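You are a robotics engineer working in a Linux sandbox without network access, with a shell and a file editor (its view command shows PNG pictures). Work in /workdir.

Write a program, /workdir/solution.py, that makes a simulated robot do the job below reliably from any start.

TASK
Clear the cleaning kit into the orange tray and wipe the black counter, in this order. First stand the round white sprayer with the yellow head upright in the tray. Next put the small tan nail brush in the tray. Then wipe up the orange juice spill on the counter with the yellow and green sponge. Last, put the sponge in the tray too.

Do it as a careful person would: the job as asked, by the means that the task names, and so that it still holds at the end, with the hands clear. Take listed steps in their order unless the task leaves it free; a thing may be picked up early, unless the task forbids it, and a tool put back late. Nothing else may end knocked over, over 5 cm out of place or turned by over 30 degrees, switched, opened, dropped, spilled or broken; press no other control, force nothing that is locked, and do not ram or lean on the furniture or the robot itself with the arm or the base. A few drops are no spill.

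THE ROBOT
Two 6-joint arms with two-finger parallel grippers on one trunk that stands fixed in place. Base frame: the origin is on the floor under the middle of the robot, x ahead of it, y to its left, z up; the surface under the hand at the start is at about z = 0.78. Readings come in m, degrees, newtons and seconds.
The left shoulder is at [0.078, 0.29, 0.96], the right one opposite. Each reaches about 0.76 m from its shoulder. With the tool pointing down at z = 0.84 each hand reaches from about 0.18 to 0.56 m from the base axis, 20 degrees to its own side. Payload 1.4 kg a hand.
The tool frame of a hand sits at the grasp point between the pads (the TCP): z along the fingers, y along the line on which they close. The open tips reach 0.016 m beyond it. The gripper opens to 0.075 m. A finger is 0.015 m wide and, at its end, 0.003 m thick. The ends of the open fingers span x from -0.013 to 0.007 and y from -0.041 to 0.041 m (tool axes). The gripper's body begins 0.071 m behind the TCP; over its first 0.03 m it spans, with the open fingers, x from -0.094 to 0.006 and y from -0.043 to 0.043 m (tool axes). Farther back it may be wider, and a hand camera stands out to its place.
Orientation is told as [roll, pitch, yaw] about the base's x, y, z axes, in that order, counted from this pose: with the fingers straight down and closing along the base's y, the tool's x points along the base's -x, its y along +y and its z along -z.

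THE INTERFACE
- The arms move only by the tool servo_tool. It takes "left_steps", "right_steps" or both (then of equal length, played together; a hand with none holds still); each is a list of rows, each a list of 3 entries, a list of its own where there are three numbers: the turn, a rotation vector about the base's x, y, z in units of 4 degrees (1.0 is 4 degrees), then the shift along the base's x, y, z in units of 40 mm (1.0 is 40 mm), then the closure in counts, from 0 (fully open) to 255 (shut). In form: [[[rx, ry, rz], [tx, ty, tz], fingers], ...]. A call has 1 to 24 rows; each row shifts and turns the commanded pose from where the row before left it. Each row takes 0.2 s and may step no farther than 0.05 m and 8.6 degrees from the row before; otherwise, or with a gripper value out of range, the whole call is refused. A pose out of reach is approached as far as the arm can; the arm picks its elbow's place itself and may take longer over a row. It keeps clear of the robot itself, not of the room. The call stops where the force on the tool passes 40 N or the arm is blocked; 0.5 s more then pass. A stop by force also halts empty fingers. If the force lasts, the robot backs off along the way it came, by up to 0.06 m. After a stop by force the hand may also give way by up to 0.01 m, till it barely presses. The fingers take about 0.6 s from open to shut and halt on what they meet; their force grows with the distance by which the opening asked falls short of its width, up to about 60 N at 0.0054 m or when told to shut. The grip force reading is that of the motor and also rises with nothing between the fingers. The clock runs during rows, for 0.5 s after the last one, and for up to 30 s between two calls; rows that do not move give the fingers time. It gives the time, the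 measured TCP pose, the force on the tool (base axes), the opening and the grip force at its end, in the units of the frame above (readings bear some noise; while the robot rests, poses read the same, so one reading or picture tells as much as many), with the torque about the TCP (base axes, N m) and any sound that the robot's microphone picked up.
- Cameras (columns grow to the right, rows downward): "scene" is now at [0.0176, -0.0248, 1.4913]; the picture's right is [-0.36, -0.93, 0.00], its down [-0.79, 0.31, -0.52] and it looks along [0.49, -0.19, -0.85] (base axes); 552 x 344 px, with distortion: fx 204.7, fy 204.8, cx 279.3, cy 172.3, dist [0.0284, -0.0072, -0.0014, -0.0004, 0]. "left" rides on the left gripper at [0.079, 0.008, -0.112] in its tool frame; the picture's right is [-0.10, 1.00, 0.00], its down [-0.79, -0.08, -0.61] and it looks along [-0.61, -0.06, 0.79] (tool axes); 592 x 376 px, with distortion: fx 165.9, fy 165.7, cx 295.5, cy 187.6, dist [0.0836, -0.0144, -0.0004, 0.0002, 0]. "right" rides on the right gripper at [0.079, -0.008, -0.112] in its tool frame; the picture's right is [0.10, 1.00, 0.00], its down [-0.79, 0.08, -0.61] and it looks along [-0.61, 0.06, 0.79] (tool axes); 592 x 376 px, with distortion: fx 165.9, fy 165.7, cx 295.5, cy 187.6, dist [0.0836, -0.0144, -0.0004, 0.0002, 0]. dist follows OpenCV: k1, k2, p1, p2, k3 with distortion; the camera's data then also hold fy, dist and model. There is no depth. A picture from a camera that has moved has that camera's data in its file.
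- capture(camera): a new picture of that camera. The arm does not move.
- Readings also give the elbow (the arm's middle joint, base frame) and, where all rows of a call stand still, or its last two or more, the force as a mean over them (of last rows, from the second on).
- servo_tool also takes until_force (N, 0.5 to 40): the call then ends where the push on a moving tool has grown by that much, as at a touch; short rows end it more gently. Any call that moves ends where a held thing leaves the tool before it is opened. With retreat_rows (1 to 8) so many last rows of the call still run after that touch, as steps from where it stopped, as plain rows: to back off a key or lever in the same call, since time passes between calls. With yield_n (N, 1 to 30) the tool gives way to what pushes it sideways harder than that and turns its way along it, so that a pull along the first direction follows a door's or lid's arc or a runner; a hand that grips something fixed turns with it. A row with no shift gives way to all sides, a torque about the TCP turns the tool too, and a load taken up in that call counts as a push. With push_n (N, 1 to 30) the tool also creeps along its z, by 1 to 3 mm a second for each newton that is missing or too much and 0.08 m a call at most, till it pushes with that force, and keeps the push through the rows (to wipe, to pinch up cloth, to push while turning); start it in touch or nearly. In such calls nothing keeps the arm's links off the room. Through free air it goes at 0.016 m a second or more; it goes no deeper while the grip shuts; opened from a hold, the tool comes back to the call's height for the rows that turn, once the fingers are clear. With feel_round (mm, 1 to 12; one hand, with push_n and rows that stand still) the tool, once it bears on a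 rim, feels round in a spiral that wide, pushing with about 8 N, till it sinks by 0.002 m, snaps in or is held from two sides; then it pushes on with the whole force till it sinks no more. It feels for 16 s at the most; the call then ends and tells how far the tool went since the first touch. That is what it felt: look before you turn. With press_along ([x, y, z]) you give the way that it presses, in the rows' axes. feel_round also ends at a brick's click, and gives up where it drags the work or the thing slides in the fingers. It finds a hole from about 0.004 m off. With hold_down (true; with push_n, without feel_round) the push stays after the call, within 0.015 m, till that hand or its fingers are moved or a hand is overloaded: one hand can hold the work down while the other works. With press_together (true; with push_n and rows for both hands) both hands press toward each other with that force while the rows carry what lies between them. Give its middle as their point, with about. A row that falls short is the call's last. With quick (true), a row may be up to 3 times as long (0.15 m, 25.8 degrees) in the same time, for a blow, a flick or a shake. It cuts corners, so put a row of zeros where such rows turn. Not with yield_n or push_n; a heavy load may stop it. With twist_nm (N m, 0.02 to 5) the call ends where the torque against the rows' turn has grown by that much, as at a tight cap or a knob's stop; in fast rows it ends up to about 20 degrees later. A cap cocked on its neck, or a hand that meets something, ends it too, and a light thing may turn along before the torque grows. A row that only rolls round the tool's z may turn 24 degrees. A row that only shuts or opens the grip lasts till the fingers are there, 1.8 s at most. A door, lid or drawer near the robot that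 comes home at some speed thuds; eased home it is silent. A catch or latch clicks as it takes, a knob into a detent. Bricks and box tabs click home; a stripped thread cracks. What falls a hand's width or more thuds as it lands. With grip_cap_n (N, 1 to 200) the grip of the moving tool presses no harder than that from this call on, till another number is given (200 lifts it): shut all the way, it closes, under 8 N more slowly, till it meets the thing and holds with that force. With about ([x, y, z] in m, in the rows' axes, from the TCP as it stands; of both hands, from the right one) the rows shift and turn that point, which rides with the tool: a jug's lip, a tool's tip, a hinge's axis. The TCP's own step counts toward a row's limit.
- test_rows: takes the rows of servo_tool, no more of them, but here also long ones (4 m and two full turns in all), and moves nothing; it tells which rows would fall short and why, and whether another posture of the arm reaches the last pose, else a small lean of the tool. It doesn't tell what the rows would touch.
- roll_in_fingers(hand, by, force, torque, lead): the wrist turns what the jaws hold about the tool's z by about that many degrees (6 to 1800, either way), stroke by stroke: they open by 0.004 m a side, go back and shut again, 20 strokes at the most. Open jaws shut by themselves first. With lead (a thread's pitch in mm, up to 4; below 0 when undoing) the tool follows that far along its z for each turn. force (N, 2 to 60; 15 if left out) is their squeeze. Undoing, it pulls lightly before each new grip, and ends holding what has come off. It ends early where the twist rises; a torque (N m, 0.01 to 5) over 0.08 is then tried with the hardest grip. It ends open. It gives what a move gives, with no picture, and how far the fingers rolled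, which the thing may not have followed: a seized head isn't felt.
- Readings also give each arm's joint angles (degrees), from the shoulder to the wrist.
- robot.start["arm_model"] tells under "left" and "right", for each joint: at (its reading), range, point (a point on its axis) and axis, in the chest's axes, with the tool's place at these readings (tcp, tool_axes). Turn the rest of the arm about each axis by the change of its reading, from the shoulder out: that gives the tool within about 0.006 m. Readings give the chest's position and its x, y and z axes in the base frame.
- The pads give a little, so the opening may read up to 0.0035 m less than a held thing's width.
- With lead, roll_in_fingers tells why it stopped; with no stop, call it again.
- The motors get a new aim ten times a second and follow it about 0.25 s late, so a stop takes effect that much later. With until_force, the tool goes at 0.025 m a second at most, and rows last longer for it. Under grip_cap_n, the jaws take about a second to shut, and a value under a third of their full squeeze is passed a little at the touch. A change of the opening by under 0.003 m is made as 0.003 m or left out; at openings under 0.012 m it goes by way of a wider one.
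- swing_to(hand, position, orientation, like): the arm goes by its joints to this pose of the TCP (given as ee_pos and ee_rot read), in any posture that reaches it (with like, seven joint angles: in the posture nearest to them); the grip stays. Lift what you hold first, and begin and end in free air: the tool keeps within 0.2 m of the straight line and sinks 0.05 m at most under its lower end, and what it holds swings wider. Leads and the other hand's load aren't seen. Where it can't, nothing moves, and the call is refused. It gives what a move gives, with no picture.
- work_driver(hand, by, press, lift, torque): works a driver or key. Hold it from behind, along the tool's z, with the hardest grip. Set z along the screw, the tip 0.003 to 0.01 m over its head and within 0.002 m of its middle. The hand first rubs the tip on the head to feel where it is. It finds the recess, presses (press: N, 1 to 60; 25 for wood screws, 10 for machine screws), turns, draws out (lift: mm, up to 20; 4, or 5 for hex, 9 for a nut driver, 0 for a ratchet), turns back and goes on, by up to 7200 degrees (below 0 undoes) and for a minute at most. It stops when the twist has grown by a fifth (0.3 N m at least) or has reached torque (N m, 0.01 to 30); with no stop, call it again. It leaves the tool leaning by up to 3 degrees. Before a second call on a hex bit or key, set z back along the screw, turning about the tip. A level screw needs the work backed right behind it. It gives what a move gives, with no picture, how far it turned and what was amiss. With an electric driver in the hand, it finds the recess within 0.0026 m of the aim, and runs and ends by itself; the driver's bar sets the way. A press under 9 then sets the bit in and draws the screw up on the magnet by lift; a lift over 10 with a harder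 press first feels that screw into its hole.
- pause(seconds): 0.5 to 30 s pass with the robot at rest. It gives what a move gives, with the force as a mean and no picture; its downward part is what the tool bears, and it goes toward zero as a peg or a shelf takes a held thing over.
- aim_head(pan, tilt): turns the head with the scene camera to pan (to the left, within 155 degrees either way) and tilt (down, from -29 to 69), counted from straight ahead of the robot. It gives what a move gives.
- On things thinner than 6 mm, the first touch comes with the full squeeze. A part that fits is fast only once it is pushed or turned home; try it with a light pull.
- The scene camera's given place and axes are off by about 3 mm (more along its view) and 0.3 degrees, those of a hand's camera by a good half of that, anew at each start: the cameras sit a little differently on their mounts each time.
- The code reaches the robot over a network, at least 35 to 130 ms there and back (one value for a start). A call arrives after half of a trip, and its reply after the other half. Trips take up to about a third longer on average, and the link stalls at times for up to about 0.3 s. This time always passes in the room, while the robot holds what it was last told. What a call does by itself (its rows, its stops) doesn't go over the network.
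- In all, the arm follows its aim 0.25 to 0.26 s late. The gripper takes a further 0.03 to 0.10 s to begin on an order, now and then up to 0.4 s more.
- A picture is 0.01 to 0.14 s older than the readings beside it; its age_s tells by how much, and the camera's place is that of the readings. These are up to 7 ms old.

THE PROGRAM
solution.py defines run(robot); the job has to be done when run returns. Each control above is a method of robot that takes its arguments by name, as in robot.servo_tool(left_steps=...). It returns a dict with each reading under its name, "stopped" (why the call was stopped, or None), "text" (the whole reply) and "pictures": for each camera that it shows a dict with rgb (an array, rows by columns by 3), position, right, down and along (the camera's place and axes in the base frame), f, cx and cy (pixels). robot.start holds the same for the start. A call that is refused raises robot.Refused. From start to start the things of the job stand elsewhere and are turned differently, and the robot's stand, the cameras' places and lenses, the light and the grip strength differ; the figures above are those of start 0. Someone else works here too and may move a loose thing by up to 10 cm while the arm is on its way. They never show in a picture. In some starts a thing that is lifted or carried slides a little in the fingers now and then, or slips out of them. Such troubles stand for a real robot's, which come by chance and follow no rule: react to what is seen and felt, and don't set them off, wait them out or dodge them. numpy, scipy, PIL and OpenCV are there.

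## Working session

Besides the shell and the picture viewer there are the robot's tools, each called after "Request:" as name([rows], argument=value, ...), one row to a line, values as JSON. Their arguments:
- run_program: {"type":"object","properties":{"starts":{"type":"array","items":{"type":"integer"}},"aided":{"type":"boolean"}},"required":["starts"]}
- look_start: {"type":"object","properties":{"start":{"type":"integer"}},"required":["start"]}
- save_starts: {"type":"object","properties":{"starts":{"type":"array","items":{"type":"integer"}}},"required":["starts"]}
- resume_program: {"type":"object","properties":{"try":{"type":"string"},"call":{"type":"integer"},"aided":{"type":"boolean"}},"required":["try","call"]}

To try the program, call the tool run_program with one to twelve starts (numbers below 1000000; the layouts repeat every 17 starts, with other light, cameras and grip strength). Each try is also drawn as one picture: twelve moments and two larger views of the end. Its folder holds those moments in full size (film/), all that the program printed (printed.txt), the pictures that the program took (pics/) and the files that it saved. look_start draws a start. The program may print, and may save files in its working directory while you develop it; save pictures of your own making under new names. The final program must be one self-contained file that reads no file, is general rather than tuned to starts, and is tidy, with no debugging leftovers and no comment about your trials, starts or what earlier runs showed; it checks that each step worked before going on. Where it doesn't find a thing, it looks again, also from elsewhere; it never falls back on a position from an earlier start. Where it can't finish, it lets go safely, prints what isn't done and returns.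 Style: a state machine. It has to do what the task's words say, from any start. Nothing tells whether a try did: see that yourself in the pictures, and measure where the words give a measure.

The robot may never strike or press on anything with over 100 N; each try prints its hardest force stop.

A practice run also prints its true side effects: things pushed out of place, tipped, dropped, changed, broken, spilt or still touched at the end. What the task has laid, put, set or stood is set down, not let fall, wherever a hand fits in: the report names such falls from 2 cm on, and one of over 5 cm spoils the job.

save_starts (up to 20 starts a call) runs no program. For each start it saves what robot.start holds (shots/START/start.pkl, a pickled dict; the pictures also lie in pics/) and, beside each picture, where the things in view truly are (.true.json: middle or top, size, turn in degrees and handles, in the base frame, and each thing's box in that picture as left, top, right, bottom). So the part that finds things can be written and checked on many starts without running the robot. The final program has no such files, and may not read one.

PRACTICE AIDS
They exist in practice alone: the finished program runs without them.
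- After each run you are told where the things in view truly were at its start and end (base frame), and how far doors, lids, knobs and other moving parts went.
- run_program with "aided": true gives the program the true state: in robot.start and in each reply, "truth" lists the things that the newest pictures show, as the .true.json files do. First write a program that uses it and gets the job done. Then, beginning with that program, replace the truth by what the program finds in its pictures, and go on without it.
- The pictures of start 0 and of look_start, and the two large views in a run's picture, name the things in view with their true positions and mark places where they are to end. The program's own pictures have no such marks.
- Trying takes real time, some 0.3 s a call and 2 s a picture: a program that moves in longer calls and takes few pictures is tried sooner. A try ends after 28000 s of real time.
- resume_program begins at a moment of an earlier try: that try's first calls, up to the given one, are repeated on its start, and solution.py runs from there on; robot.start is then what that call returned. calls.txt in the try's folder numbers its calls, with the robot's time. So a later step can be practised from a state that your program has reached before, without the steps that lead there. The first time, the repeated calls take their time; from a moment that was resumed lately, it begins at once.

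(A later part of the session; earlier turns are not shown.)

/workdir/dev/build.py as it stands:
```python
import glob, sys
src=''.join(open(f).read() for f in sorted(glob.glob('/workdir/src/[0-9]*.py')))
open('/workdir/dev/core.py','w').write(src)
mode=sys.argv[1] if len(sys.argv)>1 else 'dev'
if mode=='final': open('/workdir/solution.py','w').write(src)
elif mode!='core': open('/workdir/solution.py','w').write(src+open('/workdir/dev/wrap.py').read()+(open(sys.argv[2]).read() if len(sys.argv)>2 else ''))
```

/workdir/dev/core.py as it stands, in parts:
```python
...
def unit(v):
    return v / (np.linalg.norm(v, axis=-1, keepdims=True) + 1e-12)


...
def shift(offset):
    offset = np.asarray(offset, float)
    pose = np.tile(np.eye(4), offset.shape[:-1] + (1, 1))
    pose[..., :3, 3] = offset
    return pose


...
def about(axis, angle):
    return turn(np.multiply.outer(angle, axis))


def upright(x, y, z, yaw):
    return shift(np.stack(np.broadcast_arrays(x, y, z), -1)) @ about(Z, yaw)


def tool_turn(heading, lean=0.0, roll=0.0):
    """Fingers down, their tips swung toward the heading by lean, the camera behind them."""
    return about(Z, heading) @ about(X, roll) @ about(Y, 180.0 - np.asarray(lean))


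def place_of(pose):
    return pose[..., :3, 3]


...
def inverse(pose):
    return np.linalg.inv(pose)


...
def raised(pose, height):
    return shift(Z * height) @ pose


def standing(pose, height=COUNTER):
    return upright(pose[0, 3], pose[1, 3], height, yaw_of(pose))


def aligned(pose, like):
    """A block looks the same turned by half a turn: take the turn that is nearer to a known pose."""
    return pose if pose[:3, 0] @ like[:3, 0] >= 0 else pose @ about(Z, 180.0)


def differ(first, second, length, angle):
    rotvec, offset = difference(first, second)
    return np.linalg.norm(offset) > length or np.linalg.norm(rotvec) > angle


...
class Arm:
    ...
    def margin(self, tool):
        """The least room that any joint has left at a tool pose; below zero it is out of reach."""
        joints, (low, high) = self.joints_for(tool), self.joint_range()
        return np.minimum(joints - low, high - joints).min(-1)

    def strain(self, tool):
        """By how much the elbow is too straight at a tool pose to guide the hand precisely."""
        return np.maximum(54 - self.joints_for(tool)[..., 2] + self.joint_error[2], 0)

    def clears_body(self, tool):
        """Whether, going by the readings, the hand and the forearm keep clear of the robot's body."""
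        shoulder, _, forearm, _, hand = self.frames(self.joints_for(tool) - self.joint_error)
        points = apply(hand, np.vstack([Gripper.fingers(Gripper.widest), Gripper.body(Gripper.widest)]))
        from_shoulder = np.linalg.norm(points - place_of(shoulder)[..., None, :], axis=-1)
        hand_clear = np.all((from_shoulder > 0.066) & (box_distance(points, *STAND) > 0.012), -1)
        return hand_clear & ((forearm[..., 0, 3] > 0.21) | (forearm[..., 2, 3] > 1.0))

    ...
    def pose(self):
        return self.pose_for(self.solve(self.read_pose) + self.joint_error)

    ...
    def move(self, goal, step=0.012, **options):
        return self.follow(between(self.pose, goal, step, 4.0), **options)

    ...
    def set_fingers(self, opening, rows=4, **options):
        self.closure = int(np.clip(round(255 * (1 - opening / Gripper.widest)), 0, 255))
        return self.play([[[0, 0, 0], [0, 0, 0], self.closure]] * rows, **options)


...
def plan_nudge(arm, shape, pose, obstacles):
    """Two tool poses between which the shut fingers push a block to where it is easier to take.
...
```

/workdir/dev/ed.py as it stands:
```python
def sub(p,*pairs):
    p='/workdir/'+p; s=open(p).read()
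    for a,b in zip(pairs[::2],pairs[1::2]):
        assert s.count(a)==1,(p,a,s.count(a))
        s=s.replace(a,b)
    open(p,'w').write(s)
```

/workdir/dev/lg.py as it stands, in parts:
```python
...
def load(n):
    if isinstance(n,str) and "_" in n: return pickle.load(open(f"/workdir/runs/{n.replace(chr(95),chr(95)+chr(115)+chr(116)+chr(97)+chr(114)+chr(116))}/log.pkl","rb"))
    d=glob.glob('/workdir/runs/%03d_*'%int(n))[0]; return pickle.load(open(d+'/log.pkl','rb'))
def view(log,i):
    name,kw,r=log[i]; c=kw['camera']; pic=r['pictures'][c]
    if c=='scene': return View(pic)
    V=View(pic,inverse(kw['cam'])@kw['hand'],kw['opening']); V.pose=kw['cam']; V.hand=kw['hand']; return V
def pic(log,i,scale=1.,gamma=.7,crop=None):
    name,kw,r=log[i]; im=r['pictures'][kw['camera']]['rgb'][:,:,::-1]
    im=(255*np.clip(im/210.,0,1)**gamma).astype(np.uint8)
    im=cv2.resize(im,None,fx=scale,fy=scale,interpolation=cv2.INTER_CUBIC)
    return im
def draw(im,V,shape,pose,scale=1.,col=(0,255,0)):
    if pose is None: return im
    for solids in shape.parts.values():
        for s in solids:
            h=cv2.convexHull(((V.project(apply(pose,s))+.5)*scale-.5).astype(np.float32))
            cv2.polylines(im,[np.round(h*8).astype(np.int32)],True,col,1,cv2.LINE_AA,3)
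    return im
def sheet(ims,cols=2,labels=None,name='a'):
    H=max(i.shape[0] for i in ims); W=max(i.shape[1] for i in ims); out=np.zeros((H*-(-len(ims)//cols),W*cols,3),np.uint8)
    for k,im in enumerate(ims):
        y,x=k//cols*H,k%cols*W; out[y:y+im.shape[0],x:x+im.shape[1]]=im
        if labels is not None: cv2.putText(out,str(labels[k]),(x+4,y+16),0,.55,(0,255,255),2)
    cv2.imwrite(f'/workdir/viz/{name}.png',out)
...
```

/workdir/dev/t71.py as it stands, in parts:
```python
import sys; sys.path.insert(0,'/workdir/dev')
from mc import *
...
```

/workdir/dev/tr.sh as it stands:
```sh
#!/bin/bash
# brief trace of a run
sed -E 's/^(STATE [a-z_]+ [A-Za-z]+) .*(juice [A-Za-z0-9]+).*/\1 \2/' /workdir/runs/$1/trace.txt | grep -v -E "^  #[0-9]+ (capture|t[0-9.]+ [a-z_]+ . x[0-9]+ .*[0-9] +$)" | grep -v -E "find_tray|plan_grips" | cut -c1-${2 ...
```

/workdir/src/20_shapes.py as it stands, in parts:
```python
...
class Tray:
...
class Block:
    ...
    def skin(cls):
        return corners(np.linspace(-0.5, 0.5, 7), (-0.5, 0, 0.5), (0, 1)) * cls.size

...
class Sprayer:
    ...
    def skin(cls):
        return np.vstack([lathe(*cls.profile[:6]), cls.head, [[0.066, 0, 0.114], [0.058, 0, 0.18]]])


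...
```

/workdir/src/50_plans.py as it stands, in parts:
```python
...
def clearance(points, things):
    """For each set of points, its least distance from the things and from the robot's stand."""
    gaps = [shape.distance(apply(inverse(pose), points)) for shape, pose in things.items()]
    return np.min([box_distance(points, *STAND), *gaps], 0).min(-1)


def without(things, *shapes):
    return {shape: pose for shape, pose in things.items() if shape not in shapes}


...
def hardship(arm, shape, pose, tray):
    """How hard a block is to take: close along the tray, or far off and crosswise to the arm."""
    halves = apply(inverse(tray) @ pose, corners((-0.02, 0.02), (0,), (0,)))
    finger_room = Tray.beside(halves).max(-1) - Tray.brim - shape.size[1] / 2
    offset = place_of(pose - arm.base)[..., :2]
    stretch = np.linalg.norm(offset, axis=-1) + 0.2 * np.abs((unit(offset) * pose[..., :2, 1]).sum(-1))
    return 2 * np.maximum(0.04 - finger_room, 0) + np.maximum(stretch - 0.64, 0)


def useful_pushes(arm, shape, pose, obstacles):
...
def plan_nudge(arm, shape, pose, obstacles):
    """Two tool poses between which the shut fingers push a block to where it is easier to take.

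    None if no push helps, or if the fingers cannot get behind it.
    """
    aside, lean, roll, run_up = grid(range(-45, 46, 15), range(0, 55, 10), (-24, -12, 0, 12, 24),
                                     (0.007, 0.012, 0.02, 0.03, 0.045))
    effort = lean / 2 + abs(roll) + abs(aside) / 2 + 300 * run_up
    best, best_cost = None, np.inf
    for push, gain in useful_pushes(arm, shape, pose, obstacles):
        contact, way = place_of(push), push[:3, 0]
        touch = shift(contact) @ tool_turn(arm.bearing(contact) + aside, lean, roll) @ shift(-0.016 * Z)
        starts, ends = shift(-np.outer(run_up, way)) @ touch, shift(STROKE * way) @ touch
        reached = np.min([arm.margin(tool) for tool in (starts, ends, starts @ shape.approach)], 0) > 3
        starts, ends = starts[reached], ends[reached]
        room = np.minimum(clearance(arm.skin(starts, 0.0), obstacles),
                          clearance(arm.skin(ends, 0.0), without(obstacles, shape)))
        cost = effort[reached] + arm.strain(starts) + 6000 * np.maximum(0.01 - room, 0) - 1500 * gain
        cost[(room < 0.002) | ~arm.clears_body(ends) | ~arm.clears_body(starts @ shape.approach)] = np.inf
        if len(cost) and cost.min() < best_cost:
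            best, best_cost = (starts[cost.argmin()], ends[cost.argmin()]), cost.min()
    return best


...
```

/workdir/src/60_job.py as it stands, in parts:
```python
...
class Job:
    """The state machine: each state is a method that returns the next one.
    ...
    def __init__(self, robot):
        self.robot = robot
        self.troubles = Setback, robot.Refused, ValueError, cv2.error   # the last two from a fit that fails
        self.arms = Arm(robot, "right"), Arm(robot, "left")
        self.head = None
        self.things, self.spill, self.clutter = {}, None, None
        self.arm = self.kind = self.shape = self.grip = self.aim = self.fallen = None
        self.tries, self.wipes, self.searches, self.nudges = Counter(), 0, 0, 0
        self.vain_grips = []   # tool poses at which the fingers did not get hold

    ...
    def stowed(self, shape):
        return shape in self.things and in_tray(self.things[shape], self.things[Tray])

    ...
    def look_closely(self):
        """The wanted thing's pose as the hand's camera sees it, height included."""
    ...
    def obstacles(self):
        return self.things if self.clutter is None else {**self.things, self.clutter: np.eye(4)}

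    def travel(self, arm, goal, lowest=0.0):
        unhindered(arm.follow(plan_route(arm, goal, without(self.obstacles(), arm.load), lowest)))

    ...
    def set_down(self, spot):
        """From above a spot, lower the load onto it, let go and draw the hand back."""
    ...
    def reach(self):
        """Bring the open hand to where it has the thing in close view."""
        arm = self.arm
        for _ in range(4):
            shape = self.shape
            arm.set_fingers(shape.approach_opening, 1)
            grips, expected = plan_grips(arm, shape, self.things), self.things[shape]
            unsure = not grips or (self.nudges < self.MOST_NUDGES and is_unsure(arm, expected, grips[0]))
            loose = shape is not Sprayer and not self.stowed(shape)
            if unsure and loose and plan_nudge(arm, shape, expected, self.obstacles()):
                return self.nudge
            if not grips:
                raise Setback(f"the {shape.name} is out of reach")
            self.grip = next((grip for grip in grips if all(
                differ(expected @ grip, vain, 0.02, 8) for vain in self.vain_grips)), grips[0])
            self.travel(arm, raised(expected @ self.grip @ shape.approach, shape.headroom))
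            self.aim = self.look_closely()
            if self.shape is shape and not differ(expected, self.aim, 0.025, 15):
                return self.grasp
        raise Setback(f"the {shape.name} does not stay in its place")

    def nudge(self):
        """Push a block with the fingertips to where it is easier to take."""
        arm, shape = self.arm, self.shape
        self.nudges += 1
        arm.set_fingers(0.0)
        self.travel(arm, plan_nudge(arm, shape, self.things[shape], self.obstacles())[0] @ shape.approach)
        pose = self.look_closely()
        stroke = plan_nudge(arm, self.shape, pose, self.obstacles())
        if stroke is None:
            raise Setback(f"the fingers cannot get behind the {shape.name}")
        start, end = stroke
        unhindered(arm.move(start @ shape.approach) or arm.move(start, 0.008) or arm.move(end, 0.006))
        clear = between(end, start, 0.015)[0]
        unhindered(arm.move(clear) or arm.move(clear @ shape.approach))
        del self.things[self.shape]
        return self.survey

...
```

```bash
cd /workdir; python3 - <<'E'
import sys; sys.path.insert(0,'/workdir/dev')
from ed import sub
sub('src/50_plans.py',"""    offset = place_of(pose - arm.base)[..., :2]
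    stretch = np.linalg.norm(offset, axis=-1) + 0.2 * np.abs((unit(offset) * pose[..., :2, 1]).sum(-1))
    return 2 * np.maximum(0.04 - finger_room, 0) + np.maximum(stretch - 0.64, 0)
""","""    offset = place_of(pose - arm.base)[..., :2]
    far, crosswise = np.linalg.norm(offset, axis=-1), np.abs((unit(offset) * pose[..., :2, 1]).sum(-1))
    return (2 * np.maximum(0.04 - finger_room, 0) + np.maximum(far + 0.2 * crosswise - 0.64, 0)
            + np.maximum(far - 0.52, 0))
""","""        reached = np.min([arm.margin(tool) for tool in (starts, ends, starts @ shape.approach)], 0) > 3
        starts, ends = starts[reached], ends[reached]
        room = np.minimum(clearance(arm.skin(starts, 0.0), obstacles),
                          clearance(arm.skin(ends, 0.0), without(obstacles, shape)))
        cost = effort[reached] + arm.strain(starts) + 6000 * np.maximum(0.01 - room, 0) - 1500 * gain
        cost[(room < 0.002) | ~arm.clears_body(ends) | ~arm.clears_body(starts @ shape.approach)] = np.inf
        if len(cost) and cost.min() < best_cost:
            best, best_cost = (starts[cost.argmin()], ends[cost.argmin()]), cost.min()
    return best
""","""        room = clearance(arm.skin(starts, 0.0), obstacles)
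        usable = room > 0.002
        for tool in (starts, ends, starts @ shape.approach):
            usable[usable] = (arm.margin(tool[usable]) > 3) & arm.clears_body(tool[usable])
        for share in np.linspace(0.2, 1, 5):
            points = arm.skin((starts + share * (ends - starts))[usable], 0.0)
            room[usable] = np.minimum(room[usable], clearance(points, without(obstacles, shape)))
        cost = effort + arm.strain(starts) + 6000 * np.maximum(0.01 - room, 0) - 1500 * gain
        k = np.argmin(np.where(usable & (room > 0.002), cost, np.inf))
        if usable[k] and room[k] > 0.002 and cost[k] < best_cost:
            best, best_cost = (starts[k], ends[k]), cost[k]
    return best
""")
E
python3 dev/build.py core; time python3 dev/t71.py none x onlynudge nudge
```

```text
 0 Bru none      (0.442 0.081    2) gap 0.017: [(-47 -2) to 38 sl 36 l40 r0 rm 8] GOOD 1.2s
 2 Spo none      (0.693 0.212  -87) gap 0.112: [(-31 -29) to -33 sl -36 l50 r0 rm 10] [(2 42) to -134 sl 0 l50 r0 rm 7] UNSURE 2.0s
 2 Spo nudge     (0.589 0.269  -84) gap 0.113: [(29 31) to 168 sl -18 l40 r0 rm 9] GOOD 2.2s
 2 Spo nudge     (0.569 0.159   89) gap 0.017: [(32 28) to 143 sl -36 l30 r0 rm 11] GOOD 1.3s
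 2 Spo none      (0.685 0.181   79) gap 0.084: [(-26 33) to 25 sl 36 l40 r0 rm 10] [(4 42) to -55 sl -0 l50 r0 rm 14] GOOD 2.1s
 2 Spo nudge     (0.589 0.197   76) gap 0.051: [(25 -35) to -176 sl 18 l40 r0 rm 10] GOOD 2.1s
 2 Spo nudge     (0.631 0.238  -88) gap 0.094: [(31 29) to 164 sl -18 l50 r0 rm 2] GOOD 1.7s
 2 Spo none      (0.613 0.138   71) gap 0.014: [(-21 37) to 17 sl 36 l30 r0 rm 16] GOOD 0.9s
 2 Spo nudge     (0.615 0.240   82) gap 0.095: [(28 -32) to -170 sl 18 l40 r0 rm 10] GOOD 2.0s
 2 Spo none      (0.664 0.220  -84) gap 0.097: [(-29 -31) to -30 sl -36 l40 r0 rm 18] GOOD 1.6s
 2 Spo nudge     (0.573 0.167   68) gap 0.023: [(19 -38) to 176 sl 18 l40 r0 rm 9] GOOD 1.3s
 2 Spo none      (0.670 0.183   70) gap 0.074: [(-20 37) to 16 sl 36 l40 r0 rm 10] [(11 41) to -64 sl -0 l50 r0 rm 15] GOOD 2.0s
 2 Spo none      (0.682 0.244   79) gap 0.126: [(-9 -46) to 115 sl 36 l50 r0 rm 11] [(5 -42) to 157 sl 18 l50 r-12 rm 3] GOOD 1.1s
 2 Spo nudge     (0.611 0.152  -88) gap 0.018: [(31 29) to 164 sl -18 l40 r0 rm 9] GOOD 1.5s
 2 Spo nudge     (0.591 0.177  -84) gap 0.026: [(29 31) to -174 sl 0 l40 r0 rm 10] GOOD 1.8s
 2 Spo none      (0.691 0.198  -86) gap 0.103: [(-30 -30) to -32 sl -36 l50 r0 rm 10] [(-35 31) to -78 sl -36 l40 r0 rm 18] GOOD 1.7s
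 2 Spo none      (0.674 0.184   81) gap 0.077: [(-36 -23) to -45 sl -36 l40 r0 rm 10] [(-10 -41) to 17 sl -18 l50 r0 rm 12] GOOD 2.3s
 3 Spo onlynudge (0.637 0.215   81) gap 0.170: [(27 -33) to -171 sl 18 l50 r0 rm 2] GOOD 0.4s
 5 Bru none      (0.348 0.110    4) gap 0.018: [(-27 -20) to 58 sl -36 l30 r0 rm 15] GOOD 0.9s
 5 Bru onlynudge (0.341 0.102   40) gap 0.014: [(-36 -31) to 58 sl 18 l30 r0 rm 14] GOOD 1.3s
 5 Bru none      (0.342 0.108   27) gap 0.018: [(-42 -22) to 27 sl 0 l20 r0 rm 13] GOOD 1.4s
 5 Spo none      (0.672 0.223  -82) gap 0.164: [(-28 -32) to -28 sl -36 l40 r0 rm 17] GOOD 1.4s
 5 Spo nudge     (0.667 0.180  -81) gap 0.131: [(27 33) to 171 sl -18 l50 r0 rm 2] GOOD 1.8s
 6 Bru none      (0.352 0.223   11) gap 0.017: [(-47 -9) to -7 sl -18 l0 r-12 rm 15] [(33 -3) to 154 sl 36 l0 r-12 rm 9] GOOD 2.5s
 6 Bru none      (0.360 0.220   20) gap 0.012: [(-45 -16) to 2 sl -18 l0 r-12 rm 14] GOOD 1.4s
 6 Spo nudge     (0.600 0.310  -83) gap 0.123: [(28 32) to 169 sl -18 l40 r0 rm 10] GOOD 1.2s
 6 Spo none      (0.506 0.209  -41) gap 0.016: [(-0 -43) to 85 sl 36 l0 r-24 rm 8] GOOD 0.9s
 6 Spo nudge     (0.601 0.308  -74) gap 0.127: [(23 36) to 178 sl -18 l40 r0 rm 9] GOOD 1.3s
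 6 Spo onlynudge (0.639 0.221   74) gap 0.118: [(23 -36) to 164 sl 0 l50 r0 rm 2] GOOD 0.9s
 6 Spo nudge     (0.608 0.295  -87) gap 0.121: [(31 30) to -159 sl 18 l40 r0 rm 10] GOOD 1.3s
 6 Spo nudge     (0.627 0.317  -86) gap 0.148: [(30 30) to -176 sl 0 l50 r0 rm 3] GOOD 0.9s
 6 Spo nudge     (0.611 0.301  -86) gap 0.126: [(30 30) to -176 sl 0 l40 r0 rm 11] GOOD 1.1s
 6 Spo nudge     (0.587 0.287   86) gap 0.095: [(30 -30) to -166 sl 18 l40 r0 rm 10] GOOD 2.2s
 8 Spo none      (0.672 0.172   64) gap 0.168: [(16 -39) to 172 sl 18 l50 r0 rm 2] GOOD 0.6s
10 Spo nudge     (0.678 0.268   41) gap 0.153: [(-0 -43) to 149 sl 18 l50 r24 rm 10] GOOD 0.9s
10 Spo none      (0.767 0.177   20) gap 0.168: NONE 0.7s
10 Spo none      (0.768 0.189   12) gap 0.169: NONE 0.6s
10 Spo none      (0.783 0.196   50) gap 0.182: NONE 0.7s
10 Spo none      (0.777 0.198   50) gap 0.179: [(-30 -36) to 86 sl 36 l50 r12 rm 13] NONE 1.4s
10 Spo none      (0.774 0.183  -17) gap 0.168: NONE 0.5s
11 Spo none      (0.499 0.138   -6) gap 0.008: [(-47 5) to 12 sl 18 l10 r0 rm 10] [(13 -40) to 103 sl 36 l20 r-24 rm 3] GOOD 2.0s
12 Spo none      (0.518 0.147   -7) gap 0.017: [(-47 6) to -25 sl -18 l10 r0 rm 10] GOOD 1.6s
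13 Bru none      (0.410 0.178  -10) gap 0.006: [(-31 -13) to 44 sl -36 l50 r0 rm 21] GOOD 0.7s
13 Bru onlynudge (0.370 0.160   39) gap 0.007: [(-37 -30) to 57 sl 18 l30 r0 rm 11] [(-44 -18) to 22 sl 0 l40 r0 rm 13] GOOD 2.4s
13 Bru onlynudge (0.367 0.166   52) gap 0.014: [(-30 -37) to 52 sl 0 l30 r0 rm 13] GOOD 1.2s
13 Spo none      (0.573 0.201   -0) gap 0.019: [(28 -32) to 126 sl 36 l30 r0 rm 5] GOOD 0.8s
15 Bru none      (0.349 0.134   34) gap 0.009: [(-39 -27) to 34 sl 0 l40 r0 rm 16] GOOD 1.3s
15 Bru none      (0.378 0.136  -19) gap 0.010: [(-32 -8) to 35 sl -36 l50 r0 rm 9] GOOD 0.7s
16 Bru none      (0.449 0.128   -8) gap 0.007: [(-47 6) to 28 sl 36 l40 r0 rm 13] GOOD 1.1s
16 Spo nudge     (0.669 0.177   44) gap 0.070: [(-2 42) to -10 sl 36 l40 r0 rm 17] GOOD 1.5s
15 Bru x         (0.360 0.133   20) gap 0.011: [(-45 -16) to 20 sl 0 l40 r0 rm 13] GOOD 1.1s
real	1m11.895s
user	1m6.383s
sys	0m5.623s
```

```bash
cd /workdir; cat dev/x_state.py; grep -n "STATE\|SETBACK" runs/039_start97000/trace.txt | cut -c1-60 | head -20; python3 - <<'E'
import sys; sys.path.insert(0,'/workdir/dev')
from lg import *
log=load('039_97000')
print([(i,s[0]) for i,e in enumerate(log) for s in e[1].get('states',[])][:22])
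E
```

```text
@_wrapped
def run(robot):
    J, state = restore(robot)
    state, n = getattr(J, state), 0
    while state is not None:
        try:
            state = state()
        except (Setback, robot.Refused) as e:
            print("Setback", state.__name__, e); n += 1
            state = J.recover if n < 8 else J.give_up
1:STATE survey None {} juice None cpu 0.4
7:STATE choose None {'Tray': '(0.429 -0.026 0.780 y90 t0)', 
10:STATE calibrate Sprayer {'Tray': '(0.429 -0.026 0.780 y90
20:STATE reach Sprayer {'Tray': '(0.429 -0.026 0.780 y90 t0)
27:STATE grasp Sprayer {'Tray': '(0.429 -0.026 0.780 y90 t0)
44:STATE stow Sprayer {'Tray': '(0.429 -0.026 0.780 y90 t0)'
60:STATE survey Sprayer {'Tray': '(0.429 -0.026 0.780 y90 t0
64:STATE choose Sprayer {'Tray': '(0.428 -0.026 0.780 y90 t0
67:STATE calibrate Brush {'Tray': '(0.428 -0.026 0.780 y90 t
77:STATE reach Brush {'Tray': '(0.428 -0.026 0.780 y90 t0)',
83:STATE grasp Brush {'Tray': '(0.428 -0.026 0.780 y90 t0)',
87:SETBACK the nail brush has been moved
88:STATE recover Brush {'Tray': '(0.428 -0.026 0.780 y90 t0)
91:STATE survey Brush {'Tray': '(0.428 -0.026 0.780 y90 t0)'
95:STATE choose Brush {'Tray': '(0.429 -0.027 0.780 y90 t0)'
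98:STATE reach Brush {'Tray': '(0.429 -0.027 0.780 y90 t0)',
102:SETBACK the nail brush is out of reach
103:STATE recover Brush {'Tray': '(0.429 -0.027 0.780 y90 t0
104:STATE survey Brush {'Tray': '(0.429 -0.027 0.780 y90 t0)
107:STATE choose Brush {'Tray': '(0.429 -0.027 0.780 y90 t0)
[(0, 'survey'), (4, 'choose'), (4, 'calibrate'), (11, 'reach'), (15, 'grasp'), (28, 'stow'), (38, 'survey'), (40, 'choose'), (40, 'calibrate'), (47, 'reach'), (50, 'grasp'), (52, 'recover'), (54, 'survey'), (56, 'choose'), (56, 'reach'), (57, 'recover'), (57, 'survey'), (58, 'choose'), (58, 'reach'), (59, 'recover'), (59, 'survey'), (60, 'choose')]
```

```bash
cd /workdir; python3 dev/mk.py 039_97000 54 dev/x_state.py | cut -c1-100
```

```text
state survey [(0, 'survey'), (4, 'choose'), (4, 'calibrate'), (11, 'reach'), (15, 'grasp'), (28, 'st
```

Request:
resume_program(try="039_start97000", call=54)

```text
start 97000: the program ran to its end; ended at 234 s after 101 calls; force stops 0; side effects: none; picture: runs/040_start97000/film.png
truly, at the start (base frame, m): water sprayer middle [0.41, -0.27, 0.851], turned -90.0 degrees; tray top [0.42, -0.03, 0.784], turned -90.0 degrees; nail brush middle [0.323, 0.173, 0.797], turned -165.0 degrees; sponge middle [0.597, 0.253, 0.796]; red trigger middle [0.41, -0.231, 0.924], turned to -0.0 degrees (shut 0.0, open 20.0); yellow spray head middle [0.41, -0.254, 0.88], turned -90.0 degrees; orange tray middle [0.42, -0.03, 0.809], turned -90.0 degrees; checked cloth middle [0.628, -0.184, 0.792], its own corners [[0.675, -0.123, 0.781], [0.551, -0.095, 0.781], [0.556, -0.281, 0.781], [0.668, -0.243, 0.781]], 52% lying open; empty soap carton middle [0.606, 0.384, 0.797], turned -104.0 degrees; red-striped cloth middle [0.665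, 0.015, 0.781], its own corners [[0.554, 0.104, 0.782], [0.565, -0.089, 0.782], [0.775, -0.07, 0.781], [0.762, 0.12, 0.782]], 97% lying open
truly, at the end (base frame, m): water sprayer middle [0.455, -0.094, 0.855], turned -154.0 degrees; tray top [0.426, -0.029, 0.784], turned -93.0 degrees; nail brush middle [0.478, 0.014, 0.801], turned 87.0 degrees; sponge middle [0.407, 0.009, 0.8]; laundry capsule middle [0.591, 0.533, 0.794], turned 4.0 degrees; empty soap carton middle [0.606, 0.384, 0.797], turned -104.0 degrees; laundry capsule middle [0.589, 0.576, 0.794], turned -2.0 degrees; yellow spray head middle [0.469, -0.087, 0.884], turned -154.0 degrees; capsule box middle [0.62, 0.555, 0.8], turned -90.0 degrees
truly, parts that move: red trigger turns from 0 (shut) to 20 (open) degrees: -0 at the start, -0 to -0 on the way, -0 at the end; bathroom cleaner trigger turns from 0 (shut) to 20 (open) degrees: -0 at the start, -0 to -0 on the way, -0 at the end; top counter drawer slides from 0 (shut) to 420 (open) mm: 0 at the start, 0 to 0 on the way, 0 at the end; left cupboard door turns from 0 (shut) to 100 (open) degrees: 0 at the start, 0 to 0 on the way, 0 at the end; middle counter drawer slides from 0 (shut) to 420 (open) mm: 0 at the start, 0 to 0 on the way, 0 at the end
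Done: the counter is wiped and the kit is in the tray.
```

```bash
cd /workdir; bash dev/tr.sh 040_start97000 230 | head -60
```

```text
STATE survey Brush juice 550
STATE choose Brush juice 550
STATE reach Brush juice 550
    plan_nudge ['(0.292 0.119 0.803 y114 t140)', '(0.344 0.138 0.803 y114 t140)']
STATE nudge Brush juice 550
    plan_nudge ['(0.292 0.119 0.803 y114 t140)', '(0.344 0.138 0.803 y114 t140)']
    look_closely Brush(0.351 0.133 0.783 y14 t0)
    plan_nudge ['(0.282 0.101 0.809 y144 t160)', '(0.323 0.152 0.809 y144 t160)']
  #12 t99.1 servo l x9  [0.2552, 0.1017, 0.8792] [-3.6, -22.0, -31.4] [-3.0, 4.8, -1.5] 0.0 34.1   err 4.9 3.7 2.2
  #13 t101.5 servo l x9  [0.2758, 0.0803, 0.8183] [-4.2, -22.1, -31.0] [-1.2, -0.8, 2.5] 0.0 34.8   err -1.2 -0.9 -0.6
  #14 t104.3 servo l x11  [0.3175, 0.1315, 0.8175] [-3.4, -22.5, -31.6] [-4.4, 0.3, 1.5] 0.0 34.3   err 1.4 -2.2 -0.7
  #15 t105.1 servo l x1  [0.3126, 0.1226, 0.8165] [-3.1, -22.4, -31.3] [-0.5, 2.1, 1.5] 0.0 34.5   err -0.4 1.2 1.0
  #16 t106.9 servo l x6  [0.2935, 0.137, 0.8842] [-3.3, -22.9, -31.5] [-0.8, -0.8, -3.9] 0.0 35.2   err -1.7 1.1 -0.5
STATE survey Brush juice 550
STATE choose Brush juice 559
STATE reach Brush juice 559
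    plan_nudge ['(0.314 0.154 0.805 y151 t150)', '(0.369 0.145 0.805 y151 t150)']
STATE nudge Brush juice 559
    plan_nudge ['(0.314 0.154 0.805 y151 t150)', '(0.369 0.145 0.805 y151 t150)']
    look_closely Brush(0.375 0.156 0.784 y7 t0)
    plan_nudge ['(0.301 0.132 0.810 y151 t160)', '(0.349 0.176 0.810 y151 t160)']
  #23 t121.8 servo l x3  [0.2745, 0.1279, 0.8808] [-3.8, -21.9, -24.8] [-3.5, 2.4, -1.6] 0.0 38.8   err 3.7 1.7 1.7
  #24 t124.2 servo l x9  [0.2985, 0.1138, 0.8193] [-3.7, -22.0, -24.2] [-0.7, 0.7, 2.0] 0.0 38.6   err -0.8 1.6 -1.2
  #25 t127.0 servo l x11  [0.3469, 0.1537, 0.8178] [-3.6, -22.9, -24.6] [-3.5, 0.3, 1.3] 0.0 39.1   err -1.0 -3.5 0.8
  #26 t127.8 servo l x1  [0.3374, 0.1495, 0.8182] [-3.3, -22.4, -24.9] [4.1, -1.1, -1.3] 0.0 38.3   err 0.7 0.8 -0.4
  #27 t129.6 servo l x6  [0.3179, 0.1623, 0.8862] [-2.9, -22.3, -24.3] [-0.4, 0.3, -3.2] 0.0 38.8   err -1.2 2.0 -2.1
STATE survey Brush juice 559
STATE choose Brush juice 499
STATE reach Brush juice 499
    look_closely Brush(0.411 0.174 0.778 y1 t0)
STATE grasp Brush juice 499
  #33 t139.7 servo l x3  [0.3952, 0.1529, 0.8498] [-4.4, -21.4, 6.4] [1.0, -0.9, 1.7] 0.0619 0.1   err 0.3 -0.5 -1.5
    look_closely Brush(0.410 0.175 0.777 y2 t0)
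  #35 t140.8 servo l x1  [0.398, 0.1579, 0.841] [-4.3, -21.9, 6.9] [-1.2, -0.5, 2.1] 0.0619 0.1   err -0.6 3.0 -0.3
  #36 t141.6 servo l x1  [0.3964, 0.1544, 0.8381] [-4.2, -21.0, 6.5] [-3.8, 2.8, -0.1] 0.0619 0.1   err 1.9 -0.4 1.8
  #37 t142.4 servo l x1  [0.4008, 0.1551, 0.8345] [-4.4, -22.3, 6.7] [-0.6, 0.3, 1.1] 0.0619 0.0   err -0.9 0.2 -1.0
  #38 t143.2 servo l x1  [0.4027, 0.1556, 0.825] [-4.4, -21.5, 6.9] [-6.7, 1.8, 0.4] 0.0619 0.0   err 0.6 0.7 0.5
  #39 t144.0 servo l x1  [0.4061, 0.1547, 0.8183] [-4.3, -21.3, 6.8] [-2.2, 1.4, 0.8] 0.0619 0.0   err -0.2 -0.3 0.1
  #40 t144.8 servo l x1  [0.411, 0.1547, 0.8121] [-4.5, -22.1, 6.6] [-0.4, -0.3, 2.1] 0.0619 0.0   err -2.6 -0.3 -0.2
  #43 t148.3 servo l x4  [0.4087, 0.1566, 0.8348] [-4.4, -21.3, 6.6] [3.9, -1.9, -3.2] 0.0352 50.6   err 2.8 1.4 1.3
STATE stow Brush juice 499
    plan_spot (0.483 0.022 0.784 y-93 t0)
  #48 t157.2 servo l x8  [0.4755, 0.0059, 0.8397] [-1.1, -22.6, -89.0] [0.6, -0.2, 1.7] 0.0352 50.7   err 3.6 0.0 3.8
  #50 t158.3 servo l x2  [0.4753, 0.0047, 0.8307] [-0.8, -22.5, -89.8] [0.2, 0.1, 1.9] 0.0352 51.1   err 1.1 -0.1 0.4
  #52 t159.8 servo l x4  [0.4774, 0.0051, 0.8179] [-0.7, -22.8, -89.5] [0.9, -1.3, 4.0] 0.0352 50.6   err 0.2 1.8 -3.7
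  #54 t163.4 servo l x7  [0.4793, 0.0296, 0.8798] [-0.9, -22.8, -89.2] [-0.2, -0.3, -2.1] 0.0483 0.0   err 0.8 -0.2 3.5
STATE survey Brush juice 499
STATE choose Brush juice 559
STATE reach Sponge juice 559
    look_closely Sponge(0.594 0.270 0.783 y16 t0)
STATE grasp Sponge juice 559
  #60 t174.7 servo l x3  [0.5782, 0.2467, 0.8499] [-4.5, -26.3, 21.1] [-5.8, 0.2, -0.4] 0.075 0.1   err 3.1 3.2 3.4
  #61 t175.4 servo l x1  [0.5799, 0.243, 0.8553] [-4.8, -26.6, 21.0] [-0.1, 1.6, -1.4] 0.075 0.1   err 0.1 -0.8 -1.1
    look_closely Sponge(0.593 0.269 0.782 y16 t0)
  #63 t176.5 servo l x1  [0.5814, 0.2436, 0.8494] [-5.1, -27.2, 20.8] [-3.2, -0.3, 0.7] 0.075 0.0   err -0.5 0.1 -1.9
  #64 t177.3 servo l x1  [0.5839, 0.2444, 0.84] [-5.1, -26.4, 21.3] [-7.8, 0.1, -0.2] 0.075 0.0   err 1.2 0.2 -0.2
  #65 t178.1 servo l x1  [0.5894, 0.2455, 0.8348] [-4.7, -26.8, 21.1] [-5.9, 1.5, -0.1] 0.075 0.0   err -1.7 -0.1 -1.0
  #66 t178.9 servo l x1  [0.592, 0.2455, 0.8286] [-4.9, -27.0, 20.8] [-2.9, 0.1, 1.3] 0.075 0.0   err -1.3 -0.8 -2.2
  #67 t179.7 servo l x1  [0.5934, 0.2472, 0.8173] [-5.0, -26.3, 20.9] [-1.1, 0.1, 0.2] 0.075 0.0   err 2.0 0.5 0.8
  #69 t181.1 servo l x6  [0.5961, 0.2469, 0.8212] [-5.1, -26.8, 20.8] [-1.0, 0.4, 1.6] 0.0394 6.6 stopped in row 3 (left hand): the held thing left the tool; the commanded pose is now the measured one ['stopped in row 3 (left hand
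```

View /workdir/runs/040_start97000/film.png

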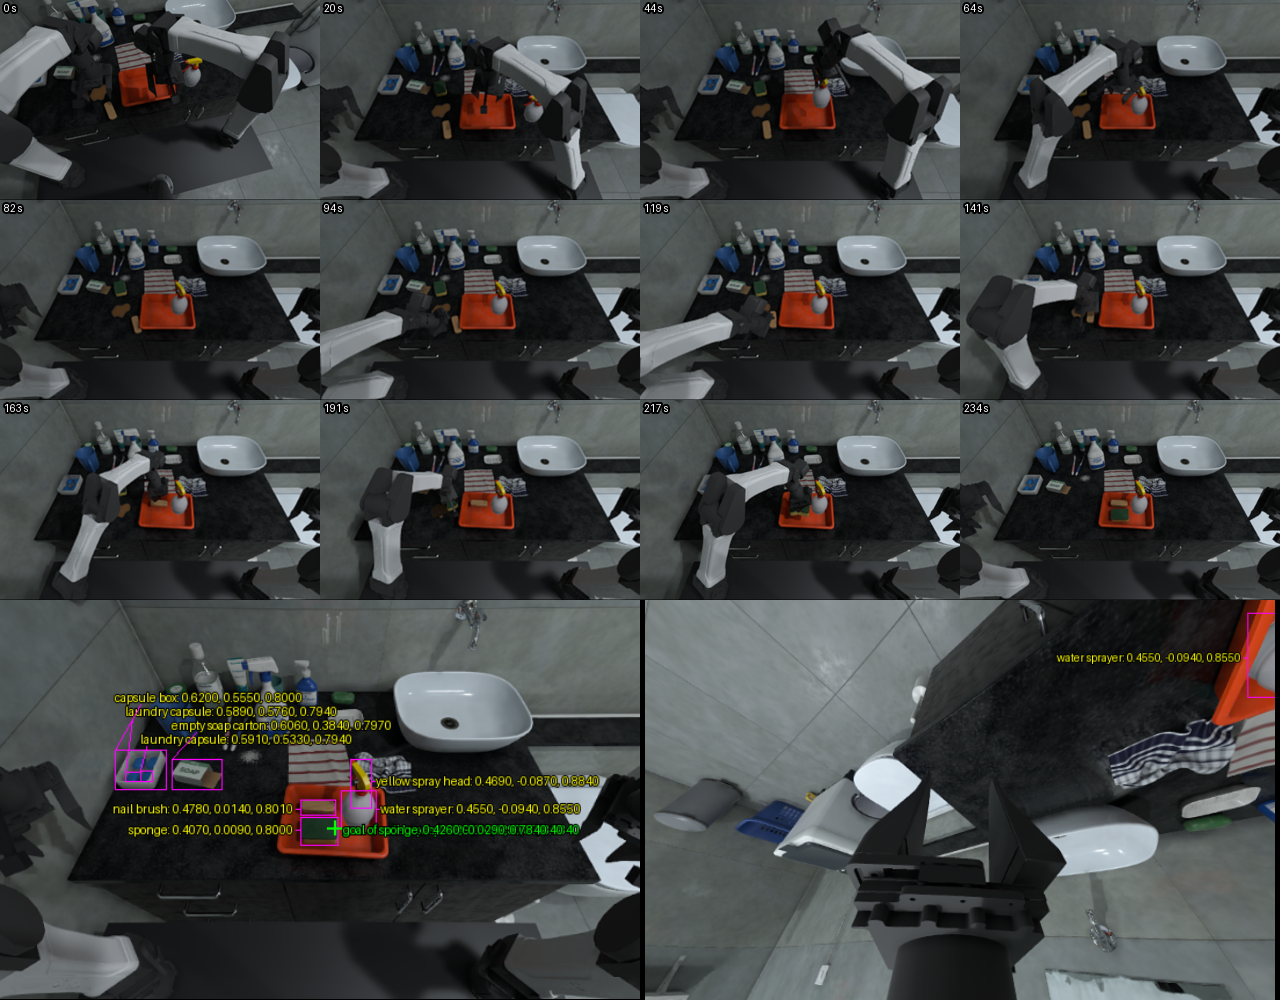

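```bash
cd /workdir; grep -n "STATE\|find_tray\|plan_grips" runs/040_start97000/trace.txt | cut -c1-200 | head -40; python3 - <<'E'
import sys; sys.path.insert(0,'/workdir/dev')
from lg import *
log=load('040_97000')
ids=[i for i,e in enumerate(log) if e[0]=='capture' and 'cam' in e[1]][:4]
ims=[]
for i in ids:
    V=view(log,i); snap=[s[1] for e in log[:i+1] for s in e[1].get('states',[])][-1]
    im=pic(log,i); draw(im,V,Tray,snap['things']['Tray']); draw(im,V,Brush,snap['things']['Brush'],col=(255,0,0)); ims.append(im)
sheet(ims,2,ids)
E
```

```text
4:STATE survey Brush {'Tray': '(0.428 -0.026 0.780 y90 t0)', 'Sprayer': '(0.466 -0.092 0.784 y22 t0)', 'Sponge': '(0.606 0.257 0.780 y15 t0)', 'Brush': '(0.349 0.137 0.780 y18 t0)'} juice 550 cpu 0.5
8:    find_tray (0.428 -0.027 0.780 y90 t0)
9:STATE choose Brush {'Tray': '(0.428 -0.027 0.780 y90 t0)', 'Sprayer': '(0.466 -0.092 0.784 y27 t0)', 'Brush': '(0.360 0.133 0.780 y20 t0)', 'Sponge': '(0.606 0.257 0.780 y15 t0)'} juice 550 cpu 1.7
10:    plan_grips []
11:    plan_grips []
12:STATE reach Brush {'Tray': '(0.428 -0.027 0.780 y90 t0)', 'Sprayer': '(0.466 -0.092 0.784 y27 t0)', 'Brush': '(0.360 0.133 0.780 y20 t0)', 'Sponge': '(0.606 0.257 0.780 y15 t0)'} juice 550 cpu 1.8
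14:    plan_grips []
16:STATE nudge Brush {'Tray': '(0.428 -0.027 0.780 y90 t0)', 'Sprayer': '(0.466 -0.092 0.784 y27 t0)', 'Brush': '(0.360 0.133 0.780 y20 t0)', 'Sponge': '(0.606 0.257 0.780 y15 t0)'} juice 550 cpu 2.8
29:STATE survey Brush {'Tray': '(0.428 -0.027 0.780 y90 t0)', 'Sprayer': '(0.466 -0.092 0.784 y27 t0)', 'Sponge': '(0.606 0.257 0.780 y15 t0)'} juice 550 cpu 5.5
32:    find_tray (0.435 -0.025 0.780 y87 t0)
33:STATE choose Brush {'Tray': '(0.435 -0.025 0.780 y87 t0)', 'Sprayer': '(0.469 -0.093 0.784 y19 t0)', 'Brush': '(0.388 0.154 0.780 y9 t0)', 'Sponge': '(0.606 0.257 0.780 y15 t0)'} juice 559 cpu 6.0
34:    plan_grips []
35:    plan_grips lean -20 roll -14 yaw 175
36:STATE reach Brush {'Tray': '(0.435 -0.025 0.780 y87 t0)', 'Sprayer': '(0.469 -0.093 0.784 y19 t0)', 'Brush': '(0.388 0.154 0.780 y9 t0)', 'Sponge': '(0.606 0.257 0.780 y15 t0)'} juice 559 cpu 6.1
38:    plan_grips lean -20 roll -14 yaw 175
40:STATE nudge Brush {'Tray': '(0.435 -0.025 0.780 y87 t0)', 'Sprayer': '(0.469 -0.093 0.784 y19 t0)', 'Brush': '(0.388 0.154 0.780 y9 t0)', 'Sponge': '(0.606 0.257 0.780 y15 t0)'} juice 559 cpu 7.1
52:STATE survey Brush {'Tray': '(0.435 -0.025 0.780 y87 t0)', 'Sprayer': '(0.469 -0.093 0.784 y19 t0)', 'Sponge': '(0.606 0.257 0.780 y15 t0)'} juice 559 cpu 9.5
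55:    find_tray (0.435 -0.025 0.780 y87 t0)
56:STATE choose Brush {'Tray': '(0.435 -0.025 0.780 y87 t0)', 'Sprayer': '(0.469 -0.093 0.784 y19 t0)', 'Brush': '(0.419 0.168 0.780 y1 t0)', 'Sponge': '(0.606 0.257 0.780 y15 t0)'} juice 499 cpu 10.1
57:    plan_grips lean 40 roll -5 yaw -175
58:    plan_grips lean 20 roll 0 yaw 180
59:STATE reach Brush {'Tray': '(0.435 -0.025 0.780 y87 t0)', 'Sprayer': '(0.469 -0.093 0.784 y19 t0)', 'Brush': '(0.419 0.168 0.780 y1 t0)', 'Sponge': '(0.606 0.257 0.780 y15 t0)'} juice 499 cpu 10.2
61:    plan_grips lean 20 roll 0 yaw 180
65:STATE grasp Brush {'Tray': '(0.435 -0.025 0.780 y87 t0)', 'Sprayer': '(0.469 -0.093 0.784 y19 t0)', 'Sponge': '(0.606 0.257 0.780 y15 t0)', 'Brush': '(0.411 0.174 0.780 y1 t0)'} juice 499 cpu 10.4
79:STATE stow Brush {'Tray': '(0.435 -0.025 0.780 y87 t0)', 'Sprayer': '(0.469 -0.093 0.784 y19 t0)', 'Sponge': '(0.606 0.257 0.780 y15 t0)', 'Brush': '(0.410 0.175 0.780 y2 t0)'} juice 499 cpu 10.6
84:    find_tray (0.435 -0.025 0.780 y87 t0)
92:STATE survey Brush {'Tray': '(0.435 -0.025 0.780 y87 t0)', 'Sprayer': '(0.469 -0.093 0.784 y19 t0)', 'Sponge': '(0.606 0.257 0.780 y15 t0)', 'Brush': '(0.483 0.022 0.784 y-93 t0)'} juice 499 cpu 12
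95:    find_tray (0.435 -0.025 0.780 y87 t0)
96:STATE choose Brush {'Tray': '(0.435 -0.025 0.780 y87 t0)', 'Sprayer': '(0.469 -0.093 0.784 y19 t0)', 'Brush': '(0.489 0.018 0.784 y84 t0)', 'Sponge': '(0.606 0.257 0.780 y14 t0)'} juice 559 cpu 13.
97:    plan_grips []
98:    plan_grips lean 25 roll 0 yaw 180
99:STATE reach Sponge {'Tray': '(0.435 -0.025 0.780 y87 t0)', 'Sprayer': '(0.469 -0.093 0.784 y19 t0)', 'Brush': '(0.489 0.018 0.784 y84 t0)', 'Sponge': '(0.606 0.257 0.780 y14 t0)'} juice 559 cpu 13.
101:    plan_grips lean 25 roll 0 yaw 180
105:STATE grasp Sponge {'Tray': '(0.435 -0.025 0.780 y87 t0)', 'Sprayer': '(0.469 -0.093 0.784 y19 t0)', 'Brush': '(0.489 0.018 0.784 y84 t0)', 'Sponge': '(0.594 0.270 0.780 y16 t0)'} juice 559 cpu 13
119:STATE wipe Sponge {'Tray': '(0.435 -0.025 0.780 y87 t0)', 'Sprayer': '(0.469 -0.093 0.784 y19 t0)', 'Brush': '(0.489 0.018 0.784 y84 t0)', 'Sponge': '(0.593 0.269 0.780 y16 t0)'} juice 559 cpu 13.
132:STATE inspect Sponge {'Tray': '(0.435 -0.025 0.780 y87 t0)', 'Sprayer': '(0.469 -0.093 0.784 y19 t0)', 'Brush': '(0.489 0.018 0.784 y84 t0)', 'Sponge': '(0.593 0.269 0.780 y16 t0)'} juice 559 cpu 
136:STATE stow Sponge {'Tray': '(0.435 -0.025 0.780 y87 t0)', 'Sprayer': '(0.469 -0.093 0.784 y19 t0)', 'Brush': '(0.489 0.018 0.784 y84 t0)', 'Sponge': '(0.593 0.269 0.780 y16 t0)'} juice 0 cpu 14.1
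141:    find_tray (0.435 -0.025 0.780 y87 t0)
154:STATE survey Sponge {'Tray': '(0.435 -0.025 0.780 y87 t0)', 'Sprayer': '(0.469 -0.093 0.784 y19 t0)', 'Brush': '(0.489 0.018 0.784 y84 t0)', 'Sponge': '(0.413 0.021 0.784 y-93 t0)'} juice 0 cpu 15
157:    find_tray (0.435 -0.025 0.780 y87 t0)
```

View /workdir/viz/a.png

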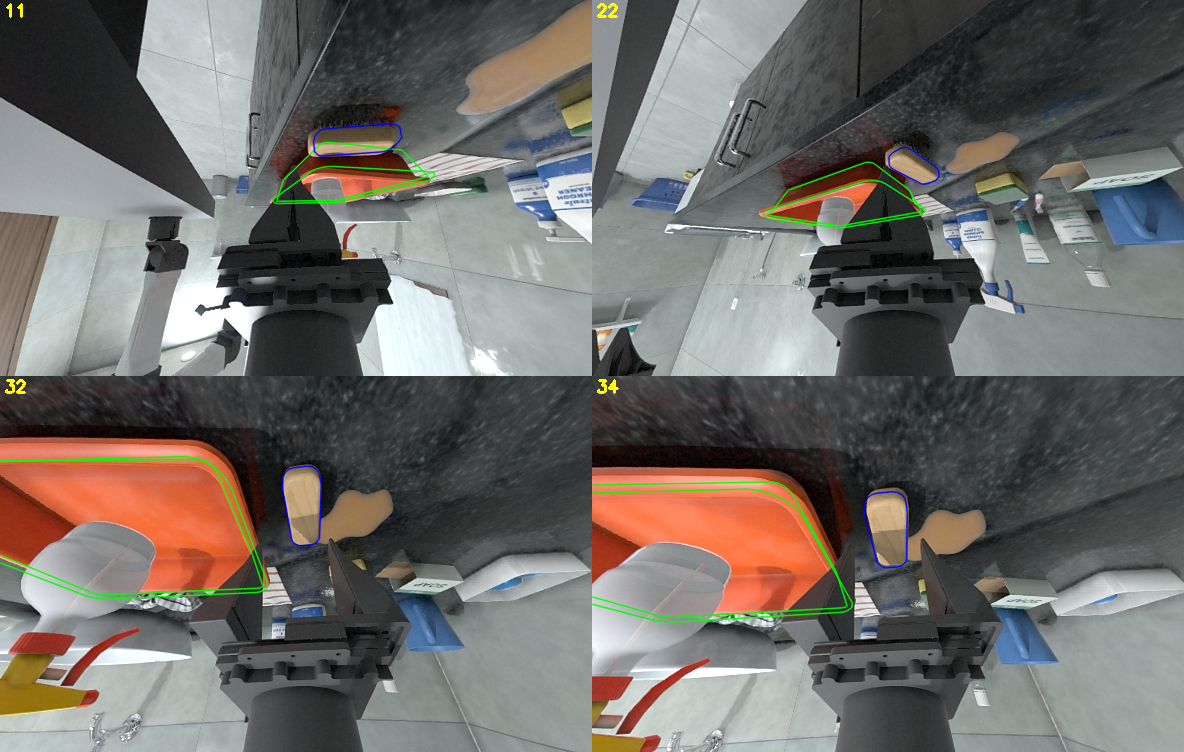

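```bash
cd /workdir; python3 - <<'E'
import sys; sys.path.insert(0,'/workdir/dev')
from ed import sub
sub('src/60_job.py',"""        arm, shape = self.arm, self.shape
        self.nudges += 1
        arm.set_fingers(0.0)
        self.travel(arm, plan_nudge(arm, shape, self.things[shape], self.obstacles())[0] @ shape.approach)
        pose = self.look_closely()
""","""        arm, shape, expected = self.arm, self.shape, self.things[self.shape]
        self.nudges += 1
        arm.set_fingers(0.0)
        self.travel(arm, self.stroke[0] @ shape.approach)
        pose = self.look_closely()
        if not differ(expected, pose, 0.02, 15):   # the two cameras disagree alike on the tray beside it
            self.things[Tray] = standing(shift(place_of(pose - expected)) @ self.things[Tray])
""","""            loose = shape is not Sprayer and not self.stowed(shape)
            if unsure and loose and plan_nudge(arm, shape, expected, self.obstacles()):
                return self.nudge
""","""            if unsure and shape is not Sprayer and not self.stowed(shape):
                self.stroke = plan_nudge(arm, shape, expected, self.obstacles())
                if self.stroke:
                    return self.nudge
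""","self.arm = self.kind = self.shape = self.grip = self.aim = self.fallen = None","self.arm = self.kind = self.shape = self.grip = self.stroke = self.aim = self.fallen = None")
E
cat > dev/x_wall.py <<'E'

_stow, _wipe = Job.stow, Job.wipe
_rng = np.random.default_rng()
_done = set()


def _to_wall(self):
    arm, shape, tray = self.arm, self.arm.load, self.things[Tray]
    _done.add(shape)
    if self.stowed(shape):
        return None
    k = max(range(4), key=lambda k: (tray @ about(Z, 90.0 * k))[1, 1])
    frame = tray @ about(Z, 90.0 * k)
    half = Tray.half_floor[1 - k % 2] + Tray.brim
    gap, along = _rng.uniform(-0.008, 0.008), _rng.uniform(-0.02, 0.04)
    spot = aligned(frame @ upright(along, half + 0.035 + shape.size[1] / 2, 0, _rng.uniform(-8, 8)), arm.pose @ arm.held)
    self.travel(arm, raised(spot @ inverse(arm.held), 0.03))
    self.set_down(spot)
    arm.set_fingers(0.03)
    tip = lambda y: frame @ shift([along, half + y + shape.size[1], 0.008]) @ tool_turn(0.0, 15.0) @ shift([0, 0, -0.016])
    self.travel(arm, tip(0.08) @ shape.approach)
    arm.move(tip(0.08)); arm.move(tip(gap + 0.024), 0.006); arm.move(tip(0.05)); arm.move(tip(0.05) @ shape.approach)
    print("scenario", shape.name, "gap %.3f along %.3f" % (gap, along))
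    del self.things[shape]
    return self.survey


def stow(self):
    return (self.arm.load in (Brush, Sponge) and self.arm.load not in _done and _to_wall(self)) or _stow(self)


Job.stow = stow
E
python3 dev/build.py dev dev/x_wall.py; cat dev/build.py
```

```text
import glob, sys
src=''.join(open(f).read() for f in sorted(glob.glob('/workdir/src/[0-9]*.py')))
open('/workdir/dev/core.py','w').write(src)
mode=sys.argv[1] if len(sys.argv)>1 else 'dev'
if mode=='final': open('/workdir/solution.py','w').write(src)
elif mode!='core': open('/workdir/solution.py','w').write(src+open('/workdir/dev/wrap.py').read()+(open(sys.argv[2]).read() if len(sys.argv)>2 else ''))
```

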